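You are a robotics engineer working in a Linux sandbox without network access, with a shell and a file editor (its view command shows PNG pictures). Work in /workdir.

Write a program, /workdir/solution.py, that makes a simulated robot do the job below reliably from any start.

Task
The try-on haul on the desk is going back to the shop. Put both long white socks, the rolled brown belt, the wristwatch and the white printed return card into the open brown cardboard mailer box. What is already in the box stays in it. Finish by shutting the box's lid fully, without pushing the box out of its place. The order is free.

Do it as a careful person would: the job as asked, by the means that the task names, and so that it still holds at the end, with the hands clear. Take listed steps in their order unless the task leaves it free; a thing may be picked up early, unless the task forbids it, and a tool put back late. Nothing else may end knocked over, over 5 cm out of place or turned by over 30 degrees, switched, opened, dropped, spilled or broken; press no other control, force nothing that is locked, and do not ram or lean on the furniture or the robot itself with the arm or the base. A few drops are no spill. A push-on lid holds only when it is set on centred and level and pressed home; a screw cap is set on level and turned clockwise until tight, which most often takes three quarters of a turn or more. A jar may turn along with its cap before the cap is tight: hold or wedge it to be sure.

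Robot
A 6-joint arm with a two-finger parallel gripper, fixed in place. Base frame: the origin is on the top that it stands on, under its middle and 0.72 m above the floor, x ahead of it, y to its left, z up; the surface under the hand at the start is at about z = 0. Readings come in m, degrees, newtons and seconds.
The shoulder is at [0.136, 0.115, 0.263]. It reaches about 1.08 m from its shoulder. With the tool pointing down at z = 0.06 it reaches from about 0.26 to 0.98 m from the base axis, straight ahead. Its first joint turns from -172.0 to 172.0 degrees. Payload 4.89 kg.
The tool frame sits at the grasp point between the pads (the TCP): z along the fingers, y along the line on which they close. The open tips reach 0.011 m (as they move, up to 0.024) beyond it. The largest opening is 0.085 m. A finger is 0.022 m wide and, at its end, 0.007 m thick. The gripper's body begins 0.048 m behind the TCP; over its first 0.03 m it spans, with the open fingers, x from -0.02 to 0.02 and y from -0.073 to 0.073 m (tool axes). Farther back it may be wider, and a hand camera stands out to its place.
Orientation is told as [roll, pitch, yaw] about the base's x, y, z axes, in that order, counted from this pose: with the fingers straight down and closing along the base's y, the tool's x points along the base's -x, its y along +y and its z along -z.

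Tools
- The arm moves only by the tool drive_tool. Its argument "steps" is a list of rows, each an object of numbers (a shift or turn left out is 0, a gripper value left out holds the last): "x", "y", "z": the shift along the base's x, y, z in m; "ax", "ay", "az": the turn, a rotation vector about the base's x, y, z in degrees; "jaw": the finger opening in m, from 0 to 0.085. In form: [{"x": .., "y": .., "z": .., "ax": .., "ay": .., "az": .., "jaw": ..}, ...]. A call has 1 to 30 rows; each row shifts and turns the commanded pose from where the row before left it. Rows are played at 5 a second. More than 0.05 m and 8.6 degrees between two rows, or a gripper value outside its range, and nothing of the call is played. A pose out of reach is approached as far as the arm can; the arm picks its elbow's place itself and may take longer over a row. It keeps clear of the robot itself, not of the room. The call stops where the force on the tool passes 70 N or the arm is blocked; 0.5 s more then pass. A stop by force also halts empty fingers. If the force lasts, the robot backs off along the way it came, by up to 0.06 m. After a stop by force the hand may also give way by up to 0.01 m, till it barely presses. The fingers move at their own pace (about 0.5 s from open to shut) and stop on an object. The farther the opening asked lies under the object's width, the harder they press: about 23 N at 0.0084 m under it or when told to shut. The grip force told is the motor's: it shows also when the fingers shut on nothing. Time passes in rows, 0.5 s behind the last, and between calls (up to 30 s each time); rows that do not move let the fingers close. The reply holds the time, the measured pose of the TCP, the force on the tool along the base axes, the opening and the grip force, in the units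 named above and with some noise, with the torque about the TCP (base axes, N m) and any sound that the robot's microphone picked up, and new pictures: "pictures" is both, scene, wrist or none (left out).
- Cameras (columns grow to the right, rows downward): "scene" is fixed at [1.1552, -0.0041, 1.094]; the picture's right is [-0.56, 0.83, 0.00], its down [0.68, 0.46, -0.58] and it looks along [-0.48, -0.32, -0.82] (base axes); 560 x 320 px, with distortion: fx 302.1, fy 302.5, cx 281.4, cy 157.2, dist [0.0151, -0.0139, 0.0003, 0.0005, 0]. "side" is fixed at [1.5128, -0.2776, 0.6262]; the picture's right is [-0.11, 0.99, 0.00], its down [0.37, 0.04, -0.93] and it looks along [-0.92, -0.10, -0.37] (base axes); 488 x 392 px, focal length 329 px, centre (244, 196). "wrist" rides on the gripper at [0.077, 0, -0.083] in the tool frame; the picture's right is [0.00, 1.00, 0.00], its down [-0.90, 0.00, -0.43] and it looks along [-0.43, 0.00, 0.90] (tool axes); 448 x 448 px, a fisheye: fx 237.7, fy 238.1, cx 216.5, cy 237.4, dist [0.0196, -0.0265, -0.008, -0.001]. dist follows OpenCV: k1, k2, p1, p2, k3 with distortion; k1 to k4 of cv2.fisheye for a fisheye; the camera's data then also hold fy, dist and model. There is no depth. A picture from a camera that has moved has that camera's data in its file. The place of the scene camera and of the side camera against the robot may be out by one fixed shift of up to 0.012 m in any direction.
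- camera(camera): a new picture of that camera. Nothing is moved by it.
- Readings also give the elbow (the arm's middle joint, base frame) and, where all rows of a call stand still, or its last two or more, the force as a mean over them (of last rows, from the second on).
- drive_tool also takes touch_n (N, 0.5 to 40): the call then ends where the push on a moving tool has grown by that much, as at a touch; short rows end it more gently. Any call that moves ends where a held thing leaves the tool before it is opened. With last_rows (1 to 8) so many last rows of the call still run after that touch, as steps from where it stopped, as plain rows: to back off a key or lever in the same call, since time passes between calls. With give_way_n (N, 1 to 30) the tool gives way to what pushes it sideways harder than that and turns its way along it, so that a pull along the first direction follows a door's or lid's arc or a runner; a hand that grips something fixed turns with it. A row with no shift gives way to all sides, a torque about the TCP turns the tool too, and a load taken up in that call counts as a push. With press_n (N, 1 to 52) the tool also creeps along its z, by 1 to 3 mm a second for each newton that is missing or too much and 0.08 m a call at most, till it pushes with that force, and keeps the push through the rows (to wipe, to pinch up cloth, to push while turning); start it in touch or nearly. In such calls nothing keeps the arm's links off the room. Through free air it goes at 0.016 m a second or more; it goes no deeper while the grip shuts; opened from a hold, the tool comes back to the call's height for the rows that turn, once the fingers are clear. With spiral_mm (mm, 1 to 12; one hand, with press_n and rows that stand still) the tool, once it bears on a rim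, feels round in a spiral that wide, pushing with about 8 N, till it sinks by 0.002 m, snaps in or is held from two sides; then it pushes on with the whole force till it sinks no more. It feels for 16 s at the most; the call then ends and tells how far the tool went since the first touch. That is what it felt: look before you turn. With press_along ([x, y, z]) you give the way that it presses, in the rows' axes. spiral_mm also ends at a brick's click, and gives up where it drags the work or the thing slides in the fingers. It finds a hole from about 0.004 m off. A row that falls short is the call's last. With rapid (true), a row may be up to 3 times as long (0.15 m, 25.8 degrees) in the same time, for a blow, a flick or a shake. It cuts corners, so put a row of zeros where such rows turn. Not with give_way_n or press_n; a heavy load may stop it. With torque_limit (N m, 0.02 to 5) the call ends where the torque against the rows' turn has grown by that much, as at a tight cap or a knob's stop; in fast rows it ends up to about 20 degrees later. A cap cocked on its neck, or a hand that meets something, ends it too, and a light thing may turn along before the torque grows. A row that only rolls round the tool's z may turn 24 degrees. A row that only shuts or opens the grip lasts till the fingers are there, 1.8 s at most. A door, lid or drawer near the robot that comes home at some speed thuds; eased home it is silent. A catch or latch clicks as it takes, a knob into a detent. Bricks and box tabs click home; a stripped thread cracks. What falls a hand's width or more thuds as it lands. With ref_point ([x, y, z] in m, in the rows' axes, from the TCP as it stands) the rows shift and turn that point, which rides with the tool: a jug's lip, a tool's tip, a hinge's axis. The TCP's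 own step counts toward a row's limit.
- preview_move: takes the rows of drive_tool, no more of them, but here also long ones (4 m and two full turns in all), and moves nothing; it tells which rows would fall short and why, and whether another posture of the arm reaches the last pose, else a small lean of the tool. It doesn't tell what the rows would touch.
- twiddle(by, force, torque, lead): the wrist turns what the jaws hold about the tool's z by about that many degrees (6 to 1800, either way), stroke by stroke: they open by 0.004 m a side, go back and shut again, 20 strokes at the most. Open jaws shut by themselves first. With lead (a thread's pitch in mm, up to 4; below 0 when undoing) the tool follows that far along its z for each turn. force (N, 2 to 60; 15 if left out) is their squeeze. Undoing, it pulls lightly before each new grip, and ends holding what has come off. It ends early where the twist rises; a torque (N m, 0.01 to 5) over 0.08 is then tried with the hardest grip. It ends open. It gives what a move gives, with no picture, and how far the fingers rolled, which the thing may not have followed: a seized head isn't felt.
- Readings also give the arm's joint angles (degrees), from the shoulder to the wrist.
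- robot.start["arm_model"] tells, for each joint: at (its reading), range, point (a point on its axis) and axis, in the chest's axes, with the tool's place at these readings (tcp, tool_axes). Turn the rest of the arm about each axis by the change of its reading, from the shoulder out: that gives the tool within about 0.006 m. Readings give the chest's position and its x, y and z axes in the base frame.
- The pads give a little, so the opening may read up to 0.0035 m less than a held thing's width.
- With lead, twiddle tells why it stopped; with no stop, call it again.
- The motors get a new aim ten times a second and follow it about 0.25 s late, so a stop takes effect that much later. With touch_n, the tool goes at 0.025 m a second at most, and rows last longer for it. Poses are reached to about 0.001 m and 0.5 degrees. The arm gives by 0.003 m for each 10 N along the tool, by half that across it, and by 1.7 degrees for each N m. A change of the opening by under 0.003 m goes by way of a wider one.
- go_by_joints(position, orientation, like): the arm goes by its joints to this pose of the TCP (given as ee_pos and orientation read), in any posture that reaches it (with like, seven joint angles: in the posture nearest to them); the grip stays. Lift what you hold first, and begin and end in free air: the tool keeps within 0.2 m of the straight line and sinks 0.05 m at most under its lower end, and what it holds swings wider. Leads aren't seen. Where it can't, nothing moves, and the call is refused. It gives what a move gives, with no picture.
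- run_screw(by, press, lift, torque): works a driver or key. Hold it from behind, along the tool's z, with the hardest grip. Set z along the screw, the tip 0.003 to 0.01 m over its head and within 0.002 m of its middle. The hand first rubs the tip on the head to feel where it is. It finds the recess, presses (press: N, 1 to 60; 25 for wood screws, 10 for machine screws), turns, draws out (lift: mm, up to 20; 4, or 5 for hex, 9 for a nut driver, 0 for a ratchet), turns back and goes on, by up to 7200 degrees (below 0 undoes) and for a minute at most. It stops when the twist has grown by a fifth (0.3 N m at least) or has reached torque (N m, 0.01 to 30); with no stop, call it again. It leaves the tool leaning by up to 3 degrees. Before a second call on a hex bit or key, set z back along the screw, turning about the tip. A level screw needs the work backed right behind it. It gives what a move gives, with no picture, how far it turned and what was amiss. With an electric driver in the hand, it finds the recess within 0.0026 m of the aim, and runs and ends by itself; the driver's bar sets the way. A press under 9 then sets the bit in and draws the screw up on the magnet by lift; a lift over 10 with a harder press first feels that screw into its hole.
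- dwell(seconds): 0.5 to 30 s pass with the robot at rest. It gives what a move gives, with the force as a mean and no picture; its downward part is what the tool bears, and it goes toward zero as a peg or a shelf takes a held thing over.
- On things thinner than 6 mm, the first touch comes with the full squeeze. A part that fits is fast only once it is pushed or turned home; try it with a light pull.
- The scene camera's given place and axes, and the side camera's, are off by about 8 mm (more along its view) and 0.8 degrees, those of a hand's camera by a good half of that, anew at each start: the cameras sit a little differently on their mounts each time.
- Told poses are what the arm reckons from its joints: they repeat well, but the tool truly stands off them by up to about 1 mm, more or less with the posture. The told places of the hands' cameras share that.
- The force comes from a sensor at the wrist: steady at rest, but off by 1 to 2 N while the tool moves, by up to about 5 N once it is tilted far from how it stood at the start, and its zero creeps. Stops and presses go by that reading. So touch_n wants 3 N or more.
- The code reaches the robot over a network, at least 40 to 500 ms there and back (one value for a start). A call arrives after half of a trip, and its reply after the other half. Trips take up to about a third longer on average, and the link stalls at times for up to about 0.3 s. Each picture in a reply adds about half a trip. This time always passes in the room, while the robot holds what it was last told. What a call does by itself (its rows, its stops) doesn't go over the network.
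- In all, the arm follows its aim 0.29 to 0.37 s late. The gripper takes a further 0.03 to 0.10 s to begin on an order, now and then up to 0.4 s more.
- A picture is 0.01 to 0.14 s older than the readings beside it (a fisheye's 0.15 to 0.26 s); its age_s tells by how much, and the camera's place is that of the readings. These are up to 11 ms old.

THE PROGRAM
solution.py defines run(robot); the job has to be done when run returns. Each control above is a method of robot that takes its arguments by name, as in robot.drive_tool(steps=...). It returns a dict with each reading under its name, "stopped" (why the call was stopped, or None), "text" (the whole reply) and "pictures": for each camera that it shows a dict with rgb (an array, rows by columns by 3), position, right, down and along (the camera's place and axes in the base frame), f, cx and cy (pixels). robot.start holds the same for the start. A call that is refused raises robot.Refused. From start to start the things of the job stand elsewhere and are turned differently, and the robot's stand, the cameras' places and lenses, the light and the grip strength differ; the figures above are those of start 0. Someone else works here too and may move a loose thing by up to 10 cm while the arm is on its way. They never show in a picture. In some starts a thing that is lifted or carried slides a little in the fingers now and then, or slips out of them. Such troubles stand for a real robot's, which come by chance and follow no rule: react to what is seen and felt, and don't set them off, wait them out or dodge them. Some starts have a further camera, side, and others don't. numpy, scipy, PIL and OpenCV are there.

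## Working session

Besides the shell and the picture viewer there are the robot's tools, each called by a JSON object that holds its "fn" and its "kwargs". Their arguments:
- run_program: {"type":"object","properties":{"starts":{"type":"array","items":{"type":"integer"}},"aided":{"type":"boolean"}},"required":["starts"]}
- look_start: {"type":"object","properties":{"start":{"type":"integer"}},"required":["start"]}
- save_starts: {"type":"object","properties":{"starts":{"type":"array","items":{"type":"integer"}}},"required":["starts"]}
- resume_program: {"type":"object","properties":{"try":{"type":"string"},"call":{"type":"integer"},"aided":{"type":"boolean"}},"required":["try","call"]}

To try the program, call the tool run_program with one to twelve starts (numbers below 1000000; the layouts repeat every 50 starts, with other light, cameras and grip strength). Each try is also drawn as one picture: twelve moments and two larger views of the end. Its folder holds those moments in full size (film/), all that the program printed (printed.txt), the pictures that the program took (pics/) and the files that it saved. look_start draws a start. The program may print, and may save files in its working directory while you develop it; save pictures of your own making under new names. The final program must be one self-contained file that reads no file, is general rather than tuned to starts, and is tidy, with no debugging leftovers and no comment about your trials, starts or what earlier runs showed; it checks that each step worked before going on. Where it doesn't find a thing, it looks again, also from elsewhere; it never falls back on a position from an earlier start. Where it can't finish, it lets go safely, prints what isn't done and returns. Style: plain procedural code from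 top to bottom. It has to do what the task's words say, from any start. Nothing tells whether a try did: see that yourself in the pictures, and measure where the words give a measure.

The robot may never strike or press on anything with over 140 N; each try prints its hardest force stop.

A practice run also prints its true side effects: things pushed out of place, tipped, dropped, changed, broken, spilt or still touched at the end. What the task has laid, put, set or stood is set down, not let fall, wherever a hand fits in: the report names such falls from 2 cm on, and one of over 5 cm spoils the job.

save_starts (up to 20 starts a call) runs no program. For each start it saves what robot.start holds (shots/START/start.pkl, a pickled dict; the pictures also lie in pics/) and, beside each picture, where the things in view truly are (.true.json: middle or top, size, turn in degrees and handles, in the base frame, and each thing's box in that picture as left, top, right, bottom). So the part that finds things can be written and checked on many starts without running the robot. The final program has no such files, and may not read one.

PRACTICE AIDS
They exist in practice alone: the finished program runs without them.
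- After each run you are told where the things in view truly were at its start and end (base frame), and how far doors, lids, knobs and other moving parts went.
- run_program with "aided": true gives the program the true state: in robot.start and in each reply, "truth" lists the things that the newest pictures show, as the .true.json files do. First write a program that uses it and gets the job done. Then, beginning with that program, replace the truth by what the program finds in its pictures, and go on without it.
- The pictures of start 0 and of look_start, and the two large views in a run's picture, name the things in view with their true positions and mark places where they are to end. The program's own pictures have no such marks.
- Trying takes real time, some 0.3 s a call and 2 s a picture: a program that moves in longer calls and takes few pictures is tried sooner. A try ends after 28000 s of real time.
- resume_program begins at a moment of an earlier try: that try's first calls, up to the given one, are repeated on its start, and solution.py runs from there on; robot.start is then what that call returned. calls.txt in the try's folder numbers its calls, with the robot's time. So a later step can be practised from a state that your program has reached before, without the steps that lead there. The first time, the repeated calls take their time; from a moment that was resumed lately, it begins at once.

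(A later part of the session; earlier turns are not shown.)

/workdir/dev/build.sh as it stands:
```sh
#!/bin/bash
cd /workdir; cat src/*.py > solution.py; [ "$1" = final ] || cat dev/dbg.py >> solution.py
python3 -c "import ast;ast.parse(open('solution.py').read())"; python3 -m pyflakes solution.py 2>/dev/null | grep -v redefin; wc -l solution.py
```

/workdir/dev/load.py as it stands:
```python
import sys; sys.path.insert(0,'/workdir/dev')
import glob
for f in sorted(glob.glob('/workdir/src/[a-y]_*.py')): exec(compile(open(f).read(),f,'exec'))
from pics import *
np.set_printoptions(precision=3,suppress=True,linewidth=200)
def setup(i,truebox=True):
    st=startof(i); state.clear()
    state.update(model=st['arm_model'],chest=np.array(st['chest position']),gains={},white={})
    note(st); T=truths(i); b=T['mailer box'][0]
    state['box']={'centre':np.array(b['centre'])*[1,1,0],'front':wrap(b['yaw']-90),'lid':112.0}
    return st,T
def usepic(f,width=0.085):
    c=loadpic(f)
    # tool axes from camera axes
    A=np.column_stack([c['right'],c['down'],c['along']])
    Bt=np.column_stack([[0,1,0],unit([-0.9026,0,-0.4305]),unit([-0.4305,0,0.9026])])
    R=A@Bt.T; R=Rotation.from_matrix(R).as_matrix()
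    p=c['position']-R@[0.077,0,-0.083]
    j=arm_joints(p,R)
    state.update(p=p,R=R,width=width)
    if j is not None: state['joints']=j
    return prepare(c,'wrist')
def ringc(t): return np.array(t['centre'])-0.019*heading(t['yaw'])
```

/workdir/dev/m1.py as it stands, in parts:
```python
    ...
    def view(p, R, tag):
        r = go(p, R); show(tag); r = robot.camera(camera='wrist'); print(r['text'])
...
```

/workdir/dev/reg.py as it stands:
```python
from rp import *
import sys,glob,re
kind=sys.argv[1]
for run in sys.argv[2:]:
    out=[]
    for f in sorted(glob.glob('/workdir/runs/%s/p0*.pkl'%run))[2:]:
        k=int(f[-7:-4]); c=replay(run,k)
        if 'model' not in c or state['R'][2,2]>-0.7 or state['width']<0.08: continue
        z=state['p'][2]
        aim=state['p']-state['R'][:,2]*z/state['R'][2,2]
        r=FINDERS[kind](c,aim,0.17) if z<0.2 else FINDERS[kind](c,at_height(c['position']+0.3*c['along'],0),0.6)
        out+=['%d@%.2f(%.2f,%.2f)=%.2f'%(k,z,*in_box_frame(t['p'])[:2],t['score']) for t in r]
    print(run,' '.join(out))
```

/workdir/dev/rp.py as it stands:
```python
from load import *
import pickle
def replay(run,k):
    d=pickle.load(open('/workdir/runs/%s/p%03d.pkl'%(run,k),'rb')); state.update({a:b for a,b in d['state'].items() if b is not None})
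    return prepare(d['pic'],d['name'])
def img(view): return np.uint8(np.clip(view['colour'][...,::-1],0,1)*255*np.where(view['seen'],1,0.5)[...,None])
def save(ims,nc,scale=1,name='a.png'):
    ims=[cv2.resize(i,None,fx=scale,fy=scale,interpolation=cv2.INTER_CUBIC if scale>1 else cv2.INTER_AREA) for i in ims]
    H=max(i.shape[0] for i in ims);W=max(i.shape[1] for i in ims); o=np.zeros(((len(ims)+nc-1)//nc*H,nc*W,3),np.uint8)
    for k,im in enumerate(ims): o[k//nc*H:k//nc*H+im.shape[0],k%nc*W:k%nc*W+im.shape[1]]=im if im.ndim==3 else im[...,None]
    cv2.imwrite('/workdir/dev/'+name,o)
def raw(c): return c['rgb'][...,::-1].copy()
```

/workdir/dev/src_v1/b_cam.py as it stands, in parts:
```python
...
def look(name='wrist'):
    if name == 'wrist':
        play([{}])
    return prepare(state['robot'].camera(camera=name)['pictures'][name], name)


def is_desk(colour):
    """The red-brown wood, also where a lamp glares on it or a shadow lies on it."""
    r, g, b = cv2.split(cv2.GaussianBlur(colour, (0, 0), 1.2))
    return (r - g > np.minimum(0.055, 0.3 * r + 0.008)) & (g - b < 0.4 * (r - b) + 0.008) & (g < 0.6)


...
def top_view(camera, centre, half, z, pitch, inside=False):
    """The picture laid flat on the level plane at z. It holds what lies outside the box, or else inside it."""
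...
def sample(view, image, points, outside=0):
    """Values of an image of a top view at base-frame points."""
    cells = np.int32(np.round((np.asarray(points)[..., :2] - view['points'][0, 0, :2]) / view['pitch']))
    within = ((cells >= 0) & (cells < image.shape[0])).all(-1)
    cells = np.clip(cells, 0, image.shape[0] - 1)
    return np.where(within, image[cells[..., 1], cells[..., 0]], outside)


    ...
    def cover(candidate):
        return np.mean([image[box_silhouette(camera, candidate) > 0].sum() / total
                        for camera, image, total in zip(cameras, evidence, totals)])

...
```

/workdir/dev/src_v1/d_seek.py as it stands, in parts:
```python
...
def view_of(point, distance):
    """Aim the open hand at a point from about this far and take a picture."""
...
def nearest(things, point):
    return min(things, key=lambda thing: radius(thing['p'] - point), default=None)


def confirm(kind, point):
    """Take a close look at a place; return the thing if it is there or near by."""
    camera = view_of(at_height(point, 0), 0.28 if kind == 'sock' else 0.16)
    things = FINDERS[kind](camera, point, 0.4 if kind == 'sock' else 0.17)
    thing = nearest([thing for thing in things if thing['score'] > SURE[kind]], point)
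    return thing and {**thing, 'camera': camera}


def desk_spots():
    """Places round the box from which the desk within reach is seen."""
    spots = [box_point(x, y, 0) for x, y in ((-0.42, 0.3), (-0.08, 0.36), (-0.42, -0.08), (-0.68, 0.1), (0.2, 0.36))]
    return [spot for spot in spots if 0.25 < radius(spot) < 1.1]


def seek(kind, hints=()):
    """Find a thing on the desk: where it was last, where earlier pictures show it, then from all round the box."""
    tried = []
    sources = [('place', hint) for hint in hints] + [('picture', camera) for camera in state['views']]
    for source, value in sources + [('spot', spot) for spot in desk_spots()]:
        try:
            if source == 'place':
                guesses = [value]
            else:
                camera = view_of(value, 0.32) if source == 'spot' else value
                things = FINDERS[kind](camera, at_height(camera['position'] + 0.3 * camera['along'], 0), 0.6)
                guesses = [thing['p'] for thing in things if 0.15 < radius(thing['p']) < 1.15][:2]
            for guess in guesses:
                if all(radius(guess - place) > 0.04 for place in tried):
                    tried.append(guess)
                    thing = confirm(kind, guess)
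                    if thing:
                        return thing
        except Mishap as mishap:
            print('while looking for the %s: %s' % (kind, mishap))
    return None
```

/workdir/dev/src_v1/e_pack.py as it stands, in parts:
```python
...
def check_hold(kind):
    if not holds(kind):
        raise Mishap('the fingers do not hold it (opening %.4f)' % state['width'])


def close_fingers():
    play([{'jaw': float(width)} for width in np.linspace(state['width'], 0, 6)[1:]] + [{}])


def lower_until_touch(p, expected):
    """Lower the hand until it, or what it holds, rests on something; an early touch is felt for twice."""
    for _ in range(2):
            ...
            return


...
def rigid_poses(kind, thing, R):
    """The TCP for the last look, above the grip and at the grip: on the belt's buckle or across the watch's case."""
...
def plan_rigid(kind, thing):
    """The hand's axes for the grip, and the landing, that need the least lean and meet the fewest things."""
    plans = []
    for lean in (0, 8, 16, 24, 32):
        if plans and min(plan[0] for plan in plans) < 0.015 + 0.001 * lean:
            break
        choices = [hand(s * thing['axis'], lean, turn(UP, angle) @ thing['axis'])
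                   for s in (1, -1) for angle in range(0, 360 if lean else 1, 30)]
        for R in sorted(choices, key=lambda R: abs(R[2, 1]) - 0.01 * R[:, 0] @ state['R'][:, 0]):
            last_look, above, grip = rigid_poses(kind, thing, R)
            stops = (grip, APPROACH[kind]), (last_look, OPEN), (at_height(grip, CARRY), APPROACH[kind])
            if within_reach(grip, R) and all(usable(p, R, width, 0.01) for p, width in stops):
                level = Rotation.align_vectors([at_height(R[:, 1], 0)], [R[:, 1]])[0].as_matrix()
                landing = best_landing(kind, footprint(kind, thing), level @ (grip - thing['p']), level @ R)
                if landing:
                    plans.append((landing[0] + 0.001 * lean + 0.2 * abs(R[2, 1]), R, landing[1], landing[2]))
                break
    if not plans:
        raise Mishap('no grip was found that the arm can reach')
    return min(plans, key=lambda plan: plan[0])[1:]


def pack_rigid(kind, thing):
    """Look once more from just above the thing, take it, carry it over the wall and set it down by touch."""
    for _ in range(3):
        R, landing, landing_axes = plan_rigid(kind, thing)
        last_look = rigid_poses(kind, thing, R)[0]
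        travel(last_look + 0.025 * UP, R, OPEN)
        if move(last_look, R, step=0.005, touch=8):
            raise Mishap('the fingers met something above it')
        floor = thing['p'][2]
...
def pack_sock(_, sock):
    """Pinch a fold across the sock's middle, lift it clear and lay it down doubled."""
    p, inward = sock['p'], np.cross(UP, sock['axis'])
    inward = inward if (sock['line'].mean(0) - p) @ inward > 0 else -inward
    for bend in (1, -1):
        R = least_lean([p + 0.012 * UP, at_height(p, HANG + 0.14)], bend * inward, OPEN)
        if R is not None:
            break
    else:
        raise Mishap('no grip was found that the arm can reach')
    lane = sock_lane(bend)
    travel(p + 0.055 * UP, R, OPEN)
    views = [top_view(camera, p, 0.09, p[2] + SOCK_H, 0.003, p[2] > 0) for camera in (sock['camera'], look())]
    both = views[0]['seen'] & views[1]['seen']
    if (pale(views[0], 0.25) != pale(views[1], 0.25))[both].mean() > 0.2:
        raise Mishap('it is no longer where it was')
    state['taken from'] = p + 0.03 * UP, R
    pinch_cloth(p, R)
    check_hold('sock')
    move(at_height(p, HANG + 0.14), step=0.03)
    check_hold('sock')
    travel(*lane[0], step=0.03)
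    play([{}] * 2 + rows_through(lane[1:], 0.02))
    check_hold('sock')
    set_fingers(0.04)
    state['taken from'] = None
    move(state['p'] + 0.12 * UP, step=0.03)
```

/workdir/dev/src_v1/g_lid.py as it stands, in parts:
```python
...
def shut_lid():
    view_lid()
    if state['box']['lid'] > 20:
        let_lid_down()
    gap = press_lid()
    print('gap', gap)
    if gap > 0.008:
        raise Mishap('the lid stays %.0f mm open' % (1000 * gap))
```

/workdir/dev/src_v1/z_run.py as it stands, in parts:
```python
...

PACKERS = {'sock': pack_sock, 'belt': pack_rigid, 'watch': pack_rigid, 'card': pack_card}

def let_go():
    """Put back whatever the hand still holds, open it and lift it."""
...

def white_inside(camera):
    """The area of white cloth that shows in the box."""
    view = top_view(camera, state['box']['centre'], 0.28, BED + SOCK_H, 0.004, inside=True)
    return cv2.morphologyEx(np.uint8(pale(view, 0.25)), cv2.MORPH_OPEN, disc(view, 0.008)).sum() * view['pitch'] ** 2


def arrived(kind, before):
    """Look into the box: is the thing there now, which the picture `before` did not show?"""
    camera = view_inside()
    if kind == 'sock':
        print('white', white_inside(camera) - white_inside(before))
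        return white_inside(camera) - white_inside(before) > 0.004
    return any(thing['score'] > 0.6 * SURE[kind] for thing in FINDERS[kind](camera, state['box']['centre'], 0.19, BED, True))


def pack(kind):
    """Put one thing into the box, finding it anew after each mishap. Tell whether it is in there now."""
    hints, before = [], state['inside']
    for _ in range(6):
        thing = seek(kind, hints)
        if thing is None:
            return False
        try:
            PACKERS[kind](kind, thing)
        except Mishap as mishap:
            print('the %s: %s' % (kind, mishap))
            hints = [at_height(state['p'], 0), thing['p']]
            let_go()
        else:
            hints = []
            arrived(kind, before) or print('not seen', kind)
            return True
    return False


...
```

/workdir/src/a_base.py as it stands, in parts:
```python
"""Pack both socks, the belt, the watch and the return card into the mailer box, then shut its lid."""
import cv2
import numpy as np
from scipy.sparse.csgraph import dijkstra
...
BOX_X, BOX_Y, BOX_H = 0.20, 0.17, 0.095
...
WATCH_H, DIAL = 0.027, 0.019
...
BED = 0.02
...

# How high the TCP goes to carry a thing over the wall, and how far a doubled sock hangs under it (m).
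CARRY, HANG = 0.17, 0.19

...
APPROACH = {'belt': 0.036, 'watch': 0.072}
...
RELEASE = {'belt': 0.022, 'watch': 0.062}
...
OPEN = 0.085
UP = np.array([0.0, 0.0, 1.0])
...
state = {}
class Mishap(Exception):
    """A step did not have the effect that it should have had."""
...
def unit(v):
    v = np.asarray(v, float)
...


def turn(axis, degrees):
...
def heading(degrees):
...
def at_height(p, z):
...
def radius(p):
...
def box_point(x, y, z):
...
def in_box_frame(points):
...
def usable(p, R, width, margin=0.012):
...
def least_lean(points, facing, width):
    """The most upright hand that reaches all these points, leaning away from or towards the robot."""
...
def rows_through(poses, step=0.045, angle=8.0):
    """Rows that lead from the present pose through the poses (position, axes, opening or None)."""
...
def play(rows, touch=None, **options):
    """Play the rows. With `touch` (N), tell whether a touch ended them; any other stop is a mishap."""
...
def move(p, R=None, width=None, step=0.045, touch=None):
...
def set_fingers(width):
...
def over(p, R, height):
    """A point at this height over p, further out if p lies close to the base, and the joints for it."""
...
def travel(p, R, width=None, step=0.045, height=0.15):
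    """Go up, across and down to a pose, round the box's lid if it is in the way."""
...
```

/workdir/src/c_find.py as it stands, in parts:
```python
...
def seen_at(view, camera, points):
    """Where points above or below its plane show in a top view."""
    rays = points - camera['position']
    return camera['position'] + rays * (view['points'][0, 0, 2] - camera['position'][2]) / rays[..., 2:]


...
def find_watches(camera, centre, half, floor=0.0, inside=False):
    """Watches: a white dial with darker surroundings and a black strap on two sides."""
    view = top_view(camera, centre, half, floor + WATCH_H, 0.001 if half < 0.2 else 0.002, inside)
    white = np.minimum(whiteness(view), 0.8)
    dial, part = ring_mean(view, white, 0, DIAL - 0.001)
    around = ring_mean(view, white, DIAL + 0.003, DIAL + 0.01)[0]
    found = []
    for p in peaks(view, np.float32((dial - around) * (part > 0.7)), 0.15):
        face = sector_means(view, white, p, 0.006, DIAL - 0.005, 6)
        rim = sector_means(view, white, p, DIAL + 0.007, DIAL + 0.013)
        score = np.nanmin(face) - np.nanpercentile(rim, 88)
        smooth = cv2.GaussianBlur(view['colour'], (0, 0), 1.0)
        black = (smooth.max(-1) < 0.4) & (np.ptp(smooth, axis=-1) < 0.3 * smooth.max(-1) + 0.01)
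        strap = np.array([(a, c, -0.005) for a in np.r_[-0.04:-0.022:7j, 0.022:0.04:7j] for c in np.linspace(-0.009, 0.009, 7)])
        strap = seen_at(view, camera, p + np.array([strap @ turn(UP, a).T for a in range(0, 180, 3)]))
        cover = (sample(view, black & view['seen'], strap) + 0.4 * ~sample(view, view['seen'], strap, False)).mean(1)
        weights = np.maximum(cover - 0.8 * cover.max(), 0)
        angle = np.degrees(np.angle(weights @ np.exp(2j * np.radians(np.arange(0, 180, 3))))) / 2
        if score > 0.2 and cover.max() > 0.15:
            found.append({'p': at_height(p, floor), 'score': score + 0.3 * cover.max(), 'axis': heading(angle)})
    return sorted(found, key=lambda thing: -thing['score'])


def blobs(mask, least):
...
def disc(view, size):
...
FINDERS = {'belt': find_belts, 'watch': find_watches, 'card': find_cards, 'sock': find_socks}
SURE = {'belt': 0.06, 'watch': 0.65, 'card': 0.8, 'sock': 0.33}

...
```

```bash
cd /workdir/dev && cat > t.py <<'E'
from rp import *
src=open('/workdir/src/c_find.py').read().replace("'axis': heading(angle)})","'axis': heading(angle), 'x':(np.nanmin(face),np.nanpercentile(rim,88),np.nanmax(rim),np.nanmedian(rim),cover.max(),np.median(cover),np.isnan(rim).sum())})")
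exec(src)
ims=[]
for run,k in (('009_start0',5),('009_start0',14),('012_start0',27),('012_start0',22),('012_start2',21),('012_start2',3),('012_start5',13),('012_start5',23),('012_start5',22),('012_start7',19)):
    c=replay(run,k); z=state['p'][2]; aim=state['p']-state['R'][:,2]*z/state['R'][2,2]
    r=find_watches(c,aim,0.17) if z<0.2 else find_watches(c,at_height(c['position']+0.3*c['along'],0),0.6)
    for t in r:
        if t['score']>0.45:
            print(run,k,in_box_frame(t['p'])[:2],round(t['score'],2),np.array(t['x'])); ims.append(img(top_view(c,t['p'],0.07,WATCH_H,0.001)))
save(ims,7,1.2)
E
python3 t.py
```

```text
009_start0 5 [-0.315  0.376] 0.79 [0.8   0.275 0.345 0.091 0.898 0.321 0.   ]
009_start0 5 [-0.606 -0.287] 0.65 [0.784 0.243 0.608 0.06  0.351 0.2   5.   ]
009_start0 14 [-0.313  0.378] 0.71 [0.8   0.358 0.384 0.313 0.898 0.837 0.   ]
012_start0 27 [0.353 0.215] 0.67 [0.766 0.32  0.475 0.306 0.735 0.415 3.   ]
012_start0 22 [0.326 0.213] 0.58 [0.603 0.246 0.25  0.239 0.741 0.552 5.   ]
012_start2 21 [-0.213  0.287] 0.7 [0.796 0.252 0.267 0.208 0.531 0.097 0.   ]
012_start2 3 [-0.315  0.32 ] 0.79 [0.8   0.241 0.262 0.119 0.755 0.393 0.   ]
012_start5 13 [-0.454  0.438] 0.72 [0.8   0.357 0.366 0.313 0.929 0.464 0.   ]
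012_start5 23 [-0.455  0.439] 0.6 [0.632 0.288 0.365 0.163 0.857 0.536 0.   ]
012_start5 22 [-0.454  0.438] 0.85 [0.796 0.243 0.329 0.15  0.99  0.612 0.   ]
```

View /workdir/dev/a.png

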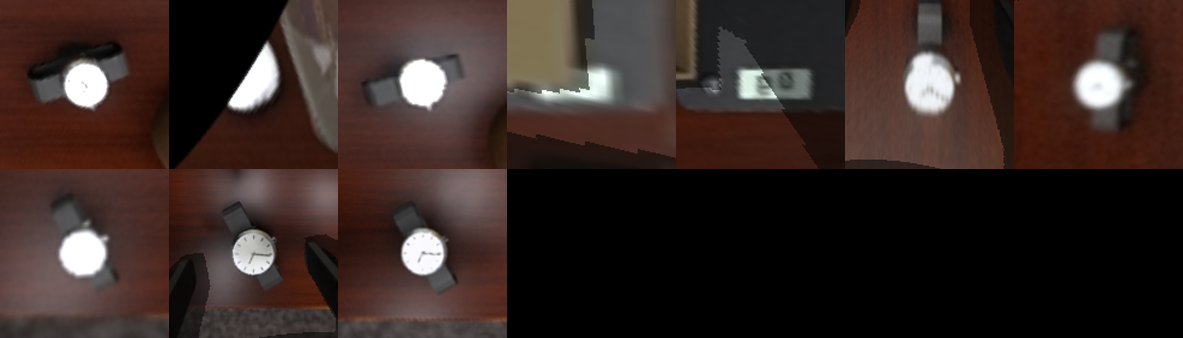

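```bash
cd /workdir && cat > dev/ed.py <<'E'
def sub(f,a,b):
    p='/workdir/src/'+f; s=open(p).read(); assert s.count(a)==1,(f,s.count(a),a); open(p,'w').write(s.replace(a,b))
def func(f,name,new):
    """replace a top-level function"""
    import re
    p='/workdir/src/'+f; s=open(p).read()
    m=re.search(r'^def %s\(.*?(?=^\n\n\S|\Z)'%name,s,re.S|re.M); assert m,name
    open(p,'w').write(s[:m.start()]+new.strip('\n')+'\n'+s[m.end():] if new else s[:m.start()]+s[m.end()+2:])
E
cd dev && python3 - <<'E'
from ed import *
sub('c_find.py','''        if score > 0.2 and cover.max() > 0.15:
            found.append({'p': at_height(p, floor), 'score': score + 0.3 * cover.max(), 'axis': heading(angle)})''','''        if score > 0.2 and cover.max() > 0.15:
            sides = p + np.r_[-0.045:-0.028:8j, 0.028:0.045:8j][:, None] * heading(angle + 90)
            bare = 1.0 if inside else sample(view, is_desk(view['colour']) | ~view['seen'], sides).mean()
            score += 0.3 * (cover.max() + bare - 1) - 0.03 * np.isnan(rim).sum()
            found.append({'p': at_height(p, floor), 'score': score, 'axis': heading(angle)})''')
sub('c_find.py',"SURE = {'belt': 0.06, 'watch': 0.65,","SURE = {'belt': 0.07, 'watch': 0.58,")
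sub('d_seek.py',"0.28 if kind == 'sock' else 0.16)","0.28 if kind == 'sock' else 0.18)")
func('d_seek.py','seek','''
def seek(kind, hints=()):
    """Find a thing on the desk: where it was last, where earlier pictures show it, then from all round the box."""
    sources = [('place', hint) for hint in hints] + [('picture', camera) for camera in state['views']]
    for source, value in sources + [('spot', spot) for spot in desk_spots()]:
        try:
            if source == 'place':
                guesses = [value]
            else:
                camera = view_of(value, 0.3) if source == 'spot' else value
                things = FINDERS[kind](camera, at_height(camera['position'] + 0.3 * camera['along'], 0), 0.6)
                guesses = [thing['p'] for thing in things
                           if thing['score'] > 0.75 * SURE[kind] and 0.15 < radius(thing['p']) < 1.15]
            for guess in guesses[:2]:
                thing = confirm(kind, guess)
                if thing:
                    return thing
        except Mishap as mishap:
            print('while looking for the %s: %s' % (kind, mishap))
    return None
''')
sub('e_pack.py',"(at_height(grip, CARRY), APPROACH[kind])","(grip + LIFT * UP, APPROACH[kind])")
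sub('a_base.py','''# How high the TCP goes to carry a thing over the wall, and how far a doubled sock hangs under it (m).
CARRY, HANG = 0.17, 0.19''','''# How far a thing is lifted over the desk, how high the TCP goes over the wall, and how far a doubled sock hangs (m).
LIFT, CARRY, HANG = 0.05, 0.17, 0.19''')
func('e_pack.py','pack_rigid','''
def look_closely(kind, thing, R):
    """Find the thing again with the open fingers just above it."""
    p, floor = rigid_poses(kind, thing, R)[0], thing['p'][2]
    travel(p + 0.025 * UP, R, OPEN)
    if move(p, R, step=0.005, touch=8):
        raise Mishap('the fingers met something above it')
    found = FINDERS[kind](look(), thing['p'], 0.15, floor, floor > 0)
    seen = nearest([one for one in found if one['score'] > 0.7 * SURE[kind]], thing['p'])
    if seen is None or radius(seen['p'] - thing['p']) > 0.03:
        raise Mishap('it is no longer where it was')
    return seen


def locate(kind, thing, R):
    """Look from two opposite sides, so that the error of the camera's mount cancels out."""
    rolls = [R @ turn(UP, angle) for angle in (180, 155, -155, 130, -130)]
    rolls = [axes for axes in rolls if usable(rigid_poses(kind, thing, axes)[0], axes, OPEN, 0.01)]
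    looks = [look_closely(kind, thing, axes) for axes in rolls[:1] + [R]]
    return {**max(looks, key=lambda seen: seen['score']), 'p': np.mean([seen['p'] for seen in looks], 0)}


def take(kind, thing, R):
    """Lower the fingers round the thing, a little aside if one of them comes down on it, and close them."""
    _, above, grip = rigid_poses(kind, thing, R)
    along, across = thing['axis'], np.cross(UP, thing['axis'])
    for shift in (0 * along, 0.006 * along, 0.003 * along + 0.007 * across, 0.003 * along - 0.007 * across):
        move(above + shift, R, APPROACH[kind], step=0.03)
        if not move(grip + shift, R, step=0.005, touch=5) or state['p'][2] < grip[2] + 0.005:
            state['taken from'] = state['p'], R
            close_fingers()
            check_hold(kind)
            return
    raise Mishap('a finger comes down on something')


def carry_to_wall(middle):
    """Lift the thing a little and keep it that low up to the box's wall."""
    p, R = state['p'] + LIFT * UP, state['R']
    way = box_point(*np.clip(in_box_frame(middle), (-BOX_X, -BOX_Y, 0), (BOX_X, BOX_Y, 0))) - at_height(middle, 0)
    stops = [p + distance * unit(way) for distance in np.arange(0.02, radius(way) - 0.08, 0.02)]
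    stops = list(takewhile(lambda stop: usable(stop, R, state['width'], 0.02), stops))
    play(rows_through([(p, R, None)], 0.015) + rows_through([(stop, R, None) for stop in stops], 0.021, start=p))


def pack_rigid(kind, thing):
    """Take the belt or the watch, carry it over the wall and set it down by touch."""
    for _ in range(3):
        R, landing, landing_axes = plan_rigid(kind, thing)
        before, thing = thing, locate(kind, thing, R)
        if abs(thing['axis'] @ before['axis']) > 0.985:
            break
    take(kind, thing, R)
    carry_to_wall(thing['p'])
    check_hold(kind)
    travel(at_height(landing, CARRY), landing_axes, step=0.03, height=CARRY)
    move(landing + 0.045 * UP, landing_axes, step=0.02)
    lower_until_touch(landing - (BED + 0.005) * UP, landing[2])
    check_hold(kind)
    set_fingers(RELEASE[kind])
    state['taken from'] = None
    move(state['p'] - 0.05 * landing_axes[:, 2], step=0.02)
''')
sub('e_pack.py',"""    play(rows_through([(p, R, None)], 0.015) + rows_through([(stop, R, None) for stop in stops], 0.021, start=p))""",
"""    play(rows_through([(stop, R, None) for stop in [p] + stops], 0.0201))""")
sub('a_base.py','import cv2\n','from itertools import takewhile\n\nimport cv2\n')
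sub('e_pack.py','''        R = least_lean([p + 0.012 * UP, at_height(p, HANG + 0.14)], bend * inward, OPEN)
        if R is not None:
            break''','''        R, raised = (least_lean([q], bend * inward, OPEN) for q in (p + 0.012 * UP, at_height(p, HANG + 0.14)))
        if R is not None and raised is not None:
            break''')
sub('e_pack.py',"move(at_height(p, HANG + 0.14), step=0.03)","move(at_height(p, HANG + 0.14), raised, step=0.03)")
func('z_run.py','white_inside','')
func('z_run.py','arrived','''
def arrived(kind, before):
    """Look into the box: does it hold something of this size that the picture `before` did not show?"""
    views = [top_view(camera, state['box']['centre'], 0.28, BED + 0.015, 0.003, True) for camera in (before, view_inside())]
    both = views[0]['seen'] & views[1]['seen']
    old, new = (np.log(cv2.GaussianBlur(view['colour'], (0, 0), 1.0) + 0.05) for view in views)
    changed = both & (np.abs(new - old - np.median((new - old)[both], 0)).max(-1) > 0.35)
    area = cv2.morphologyEx(np.uint8(changed), cv2.MORPH_OPEN, disc(views[0], 0.004)).sum() * views[0]['pitch'] ** 2
    print('changed', kind, round(area, 4))
    return area > LEAST_AREA[kind]
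''')
sub('z_run.py',"PACKERS = {","LEAST_AREA = {'sock': 0.005, 'belt': 0.0015, 'watch': 0.0006, 'card': 0.0015}\nPACKERS = {")
func('z_run.py','pack','''
def pack(kind):
    """Put one thing into the box, finding it anew after each mishap. Tell whether it is in there now."""
    hints, before = [], state['inside']
    for _ in range(8):
        thing = seek(kind, hints)
        if thing is None:
            return False
        state['lifted'] = False
        try:
            PACKERS[kind](kind, thing)
        except Mishap as mishap:
            print('the %s: %s' % (kind, mishap))
            hints = [thing['p'], at_height(state['p'], 0)]
            let_go()
        if state['lifted'] and arrived(kind, before):
            return True
    return False
''')
sub('e_pack.py','''        raise Mishap('the fingers do not hold it (opening %.4f)' % state['width'])
''','''        raise Mishap('the fingers do not hold it (opening %.4f)' % state['width'])
    state['lifted'] = True
''')
sub('f_card.py','''    close_fingers()
    state['taken from'] = None
''','''    close_fingers()
    check_hold('card')
''')
sub('g_lid.py',"    look()\n    try:","    try:")
sub('g_lid.py',"        look()\n    finally","    finally")
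E
cat > t.py <<'E'
from rp import *
exec(open('/workdir/src/z_run.py').read())
import re
for run in ('012_start0','012_start2','012_start5','012_start7'):
    L=open('/workdir/runs/%s/log.txt'%run).read()
    ks=[int(m) for m in re.findall(r'pic (\d+) wrist white \d+\n    box 0.[0-9]+ .*\n(?!    box)',L)]
    cams=[]
    for k in [4]+ks:
        c=replay(run,k)
        if abs(state['p'][2]-0.26)<0.02 and k not in [x[0] for x in cams]: cams.append((k,c))
    print(run,[k for k,c in cams])
    for (k0,a),(k1,b) in zip(cams,cams[1:]):
        view_inside=lambda: b
        arrived('sock',a)
E
python3 t.py | tr '\n' ' '; python3 reg.py watch 009_start0 012_start0 012_start2 012_start5 | tr ' ' '\n' | grep -E "=0.[4-9]|=1" | tr '\n' ' '
```

```text
012_start0 [4, 7, 10, 13, 16, 22] changed sock 0.0143 changed sock 0.0183 changed sock 0.0071 changed sock 0.003 changed sock 0.0053 012_start2 [4, 7, 10, 19, 24, 31] changed sock 0.0195 changed sock 0.0193 changed sock 0.0069 changed sock 0.0035 changed sock 0.0046 012_start5 [4, 7, 10, 20, 24, 30] changed sock 0.0131 changed sock 0.0173 changed sock 0.0065 changed sock 0.0028 changed sock 0.0045 012_start7 [4, 7, 10, 13] changed sock 0.014 changed sock 0.0184 changed sock 0.0068 3@0.38(-0.31,0.39)=0.66 4@0.26(0.32,0.22)=0.40 5@0.28(-0.32,0.38)=0.74 5@0.28(-0.61,-0.29)=0.50 7@0.26(0.33,0.22)=0.40 8@0.28(-0.32,0.38)=0.75 8@0.28(-0.60,-0.29)=0.40 11@0.16(-0.31,0.38)=0.74 12@0.08(-0.31,0.38)=0.83 13@0.16(-0.31,0.38)=0.85 14@0.32(-0.31,0.38)=0.56 15@0.16(-0.31,0.38)=0.84 16@0.08(-0.31,0.38)=0.83 17@0.16(-0.31,0.38)=0.86 18@0.08(-0.31,0.38)=0.82 19@0.16(-0.31,0.38)=0.86 21@0.16(-0.31,0.38)=0.88 22@0.08(-0.31,0.38)=0.83 23@0.16(-0.31,0.38)=0.89 24@0.08(-0.31,0.39)=0.67 25@0.16(-0.31,0.38)=0.67 26@0.06(-0.31,0.38)=0.70 27@0.26(0.33,0.21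)=0.43 3@0.38(-0.31,0.39)=0.67 5@0.28(-0.31,0.38)=0.72 5@0.28(-0.60,-0.29)=0.49 8@0.28(-0.32,0.38)=0.75 11@0.16(-0.31,0.38)=0.79 12@0.06(-0.32,0.38)=0.75 14@0.16(-0.31,0.38)=0.69 15@0.05(-0.31,0.38)=0.71 22@0.26(0.33,0.21)=0.41 23@0.38(0.35,0.21)=0.46 27@0.38(0.35,0.21)=0.48 3@0.38(-0.32,0.32)=0.73 5@0.28(-0.30,0.30)=0.80 8@0.28(-0.30,0.30)=0.76 20@0.16(-0.30,0.30)=0.82 21@0.05(-0.21,0.29)=0.70 22@0.16(-0.22,0.29)=0.79 23@0.05(-0.22,0.29)=0.80 4@0.26(0.33,0.21)=0.40 7@0.26(0.33,0.21)=0.46 10@0.26(0.33,0.21)=0.44 13@0.32(-0.45,0.44)=0.72 18@0.06(-0.44,0.44)=0.64 19@0.06(-0.44,0.45)=0.63 20@0.26(0.33,0.21)=0.45 22@0.16(-0.45,0.44)=0.85 23@0.05(-0.45,0.44)=0.49 30@0.26(0.33,0.21)=0.49 
```

```bash
cd /workdir/dev && python3 - <<'E'
from ed import *
sub('c_find.py',"""            bare = 1.0 if inside else sample(view, is_desk(view['colour']) | ~view['seen'], sides).mean()
""","""            bare = 1.0 if inside else sample(view, (smooth[..., 0] - smooth[..., 1] > 0.02) | ~view['seen'], sides).mean()
""")
E
(python3 reg.py watch 009_start0 012_start0 012_start2 012_start5 | tr ' ' '\n' | grep -E "=0.[4-9]|=1" | tr '\n' ' ' > reg_watch.txt) &
cat > t.py <<'E'
from rp import *
import time
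c=replay('012_start7',13); state['inside']=c
for X,Y in ((-0.55,0.44),(-0.6,0.42),(-0.56,0.32),(-0.52,0.5),(-0.2,0.5)):
    out=[]
    for a in range(0,180,30):
        th={'p':box_point(X,Y,0),'axis':heading(a)}
        t=time.time()
        try:
            R,l,ax=plan_rigid('watch',th)
            p=rigid_poses('watch',th,R)[0]
            q,_=over(p+0.025*UP,R,0.15)
            rolls=[g for g in (180,155,-155,130,-130) if usable(rigid_poses('watch', th, R@turn(UP,g))[0], R@turn(UP,g), OPEN, 0.01)]
            out.append('%d/%d sh%.2f r%s %.0fs'%(np.degrees(np.arccos(-R[2,2])),np.degrees(np.arcsin(abs(R[2,1]))),radius(q-p),rolls[:1],time.time()-t))
        except Mishap as m: out.append(str(m)[:12])
    print(X,Y,round(radius(box_point(X,Y,0)),3),out)
E
python3 t.py; wait; cat reg_watch.txt
```

```text
-0.55 0.44 0.237 ['23/0 sh0.00 r[180] 0s', '31/0 sh0.00 r[180] 0s', '15/0 sh0.03 r[180] 0s', '15/0 sh0.00 r[155] 0s', '15/0 sh0.00 r[180] 0s', '15/0 sh0.00 r[180] 1s']
-0.6 0.42 0.184 ['31/15 sh0.00 r[180] 0s', '31/15 sh0.00 r[180] 1s', '31/0 sh0.00 r[155] 0s', '23/0 sh0.03 r[155] 0s', '23/0 sh0.00 r[180] 0s', '31/0 sh0.00 r[180] 0s']
-0.56 0.32 0.237 ['24/11 sh0.03 r[180] 0s', '31/0 sh0.00 r[155] 0s', '24/0 sh0.00 r[155] 0s', '23/0 sh0.00 r[180] 0s', '23/0 sh0.00 r[180] 0s', '31/0 sh0.00 r[180] 0s']
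-0.52 0.5 0.282 ['0/0 sh0.00 r[180] 1s', '0/0 sh0.00 r[180] 1s', '0/0 sh0.00 r[180] 0s', '0/0 sh0.00 r[155] 1s', '0/0 sh0.00 r[180] 1s', '0/0 sh0.00 r[180] 0s']
-0.2 0.5 0.592 ['0/0 sh0.00 r[180] 1s', '0/0 sh0.00 r[180] 1s', '0/0 sh0.00 r[180] 1s', '0/0 sh0.00 r[155] 1s', '0/0 sh0.00 r[180] 0s', '0/0 sh0.00 r[180] 0s']
3@0.38(-0.31,0.39)=0.68 4@0.26(0.32,0.22)=0.40 5@0.28(-0.32,0.38)=0.76 5@0.28(-0.61,-0.29)=0.50 7@0.26(0.33,0.22)=0.40 8@0.28(-0.32,0.38)=0.77 8@0.28(-0.60,-0.29)=0.40 11@0.16(-0.31,0.38)=0.89 12@0.08(-0.31,0.38)=0.83 13@0.16(-0.31,0.38)=0.85 14@0.32(-0.31,0.38)=0.64 15@0.16(-0.31,0.38)=0.88 16@0.08(-0.31,0.38)=0.83 17@0.16(-0.31,0.38)=0.86 18@0.08(-0.31,0.38)=0.82 19@0.16(-0.31,0.38)=0.86 21@0.16(-0.31,0.38)=0.88 22@0.08(-0.31,0.38)=0.83 23@0.16(-0.31,0.38)=0.89 24@0.08(-0.31,0.39)=0.82 25@0.16(-0.31,0.38)=0.82 26@0.06(-0.31,0.38)=0.85 27@0.26(0.33,0.21)=0.43 3@0.38(-0.31,0.39)=0.69 5@0.28(-0.31,0.38)=0.74 5@0.28(-0.60,-0.29)=0.49 8@0.28(-0.32,0.38)=0.75 10@0.26(0.33,0.21)=0.40 11@0.16(-0.31,0.38)=0.90 12@0.06(-0.32,0.38)=0.75 14@0.16(-0.31,0.38)=0.82 15@0.05(-0.31,0.38)=0.84 22@0.26(0.33,0.21)=0.43 23@0.38(0.35,0.21)=0.47 27@0.38(0.35,0.21)=0.54 3@0.38(-0.32,0.32)=0.77 5@0.28(-0.30,0.30)=0.80 8@0.28(-0.30,0.30)=0.78 20@0.16(-0.30,0.30)=0.82 21@0.05(-0.21,0.29)=0.70 22@0.16(-0.22,0.29)=0.79 23@0.05(-0.22,0.29)=0.80 4@0.26(0.33,0.21)=0.40 7@0.26(0.33,0.21)=0.46 10@0.26(0.33,0.21)=0.44 13@0.32(-0.45,0.44)=0.72 18@0.06(-0.44,0.44)=0.64 19@0.06(-0.44,0.45)=0.63 20@0.26(0.33,0.21)=0.45 22@0.16(-0.45,0.44)=0.85 23@0.05(-0.45,0.44)=0.60 24@0.26(0.33,0.21)=0.40 30@0.26(0.33,0.21)=0.49 
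```

```bash
cd /workdir && python3 - <<'E'
import sys; sys.path.insert(0,'dev')
from ed import *
sub('z_run.py',"    print('changed', kind, round(area, 4))\n","")
sub('g_lid.py',"    print('gap', gap)\n","")
E
dev/build.sh
```

```text
1339 solution.py
```

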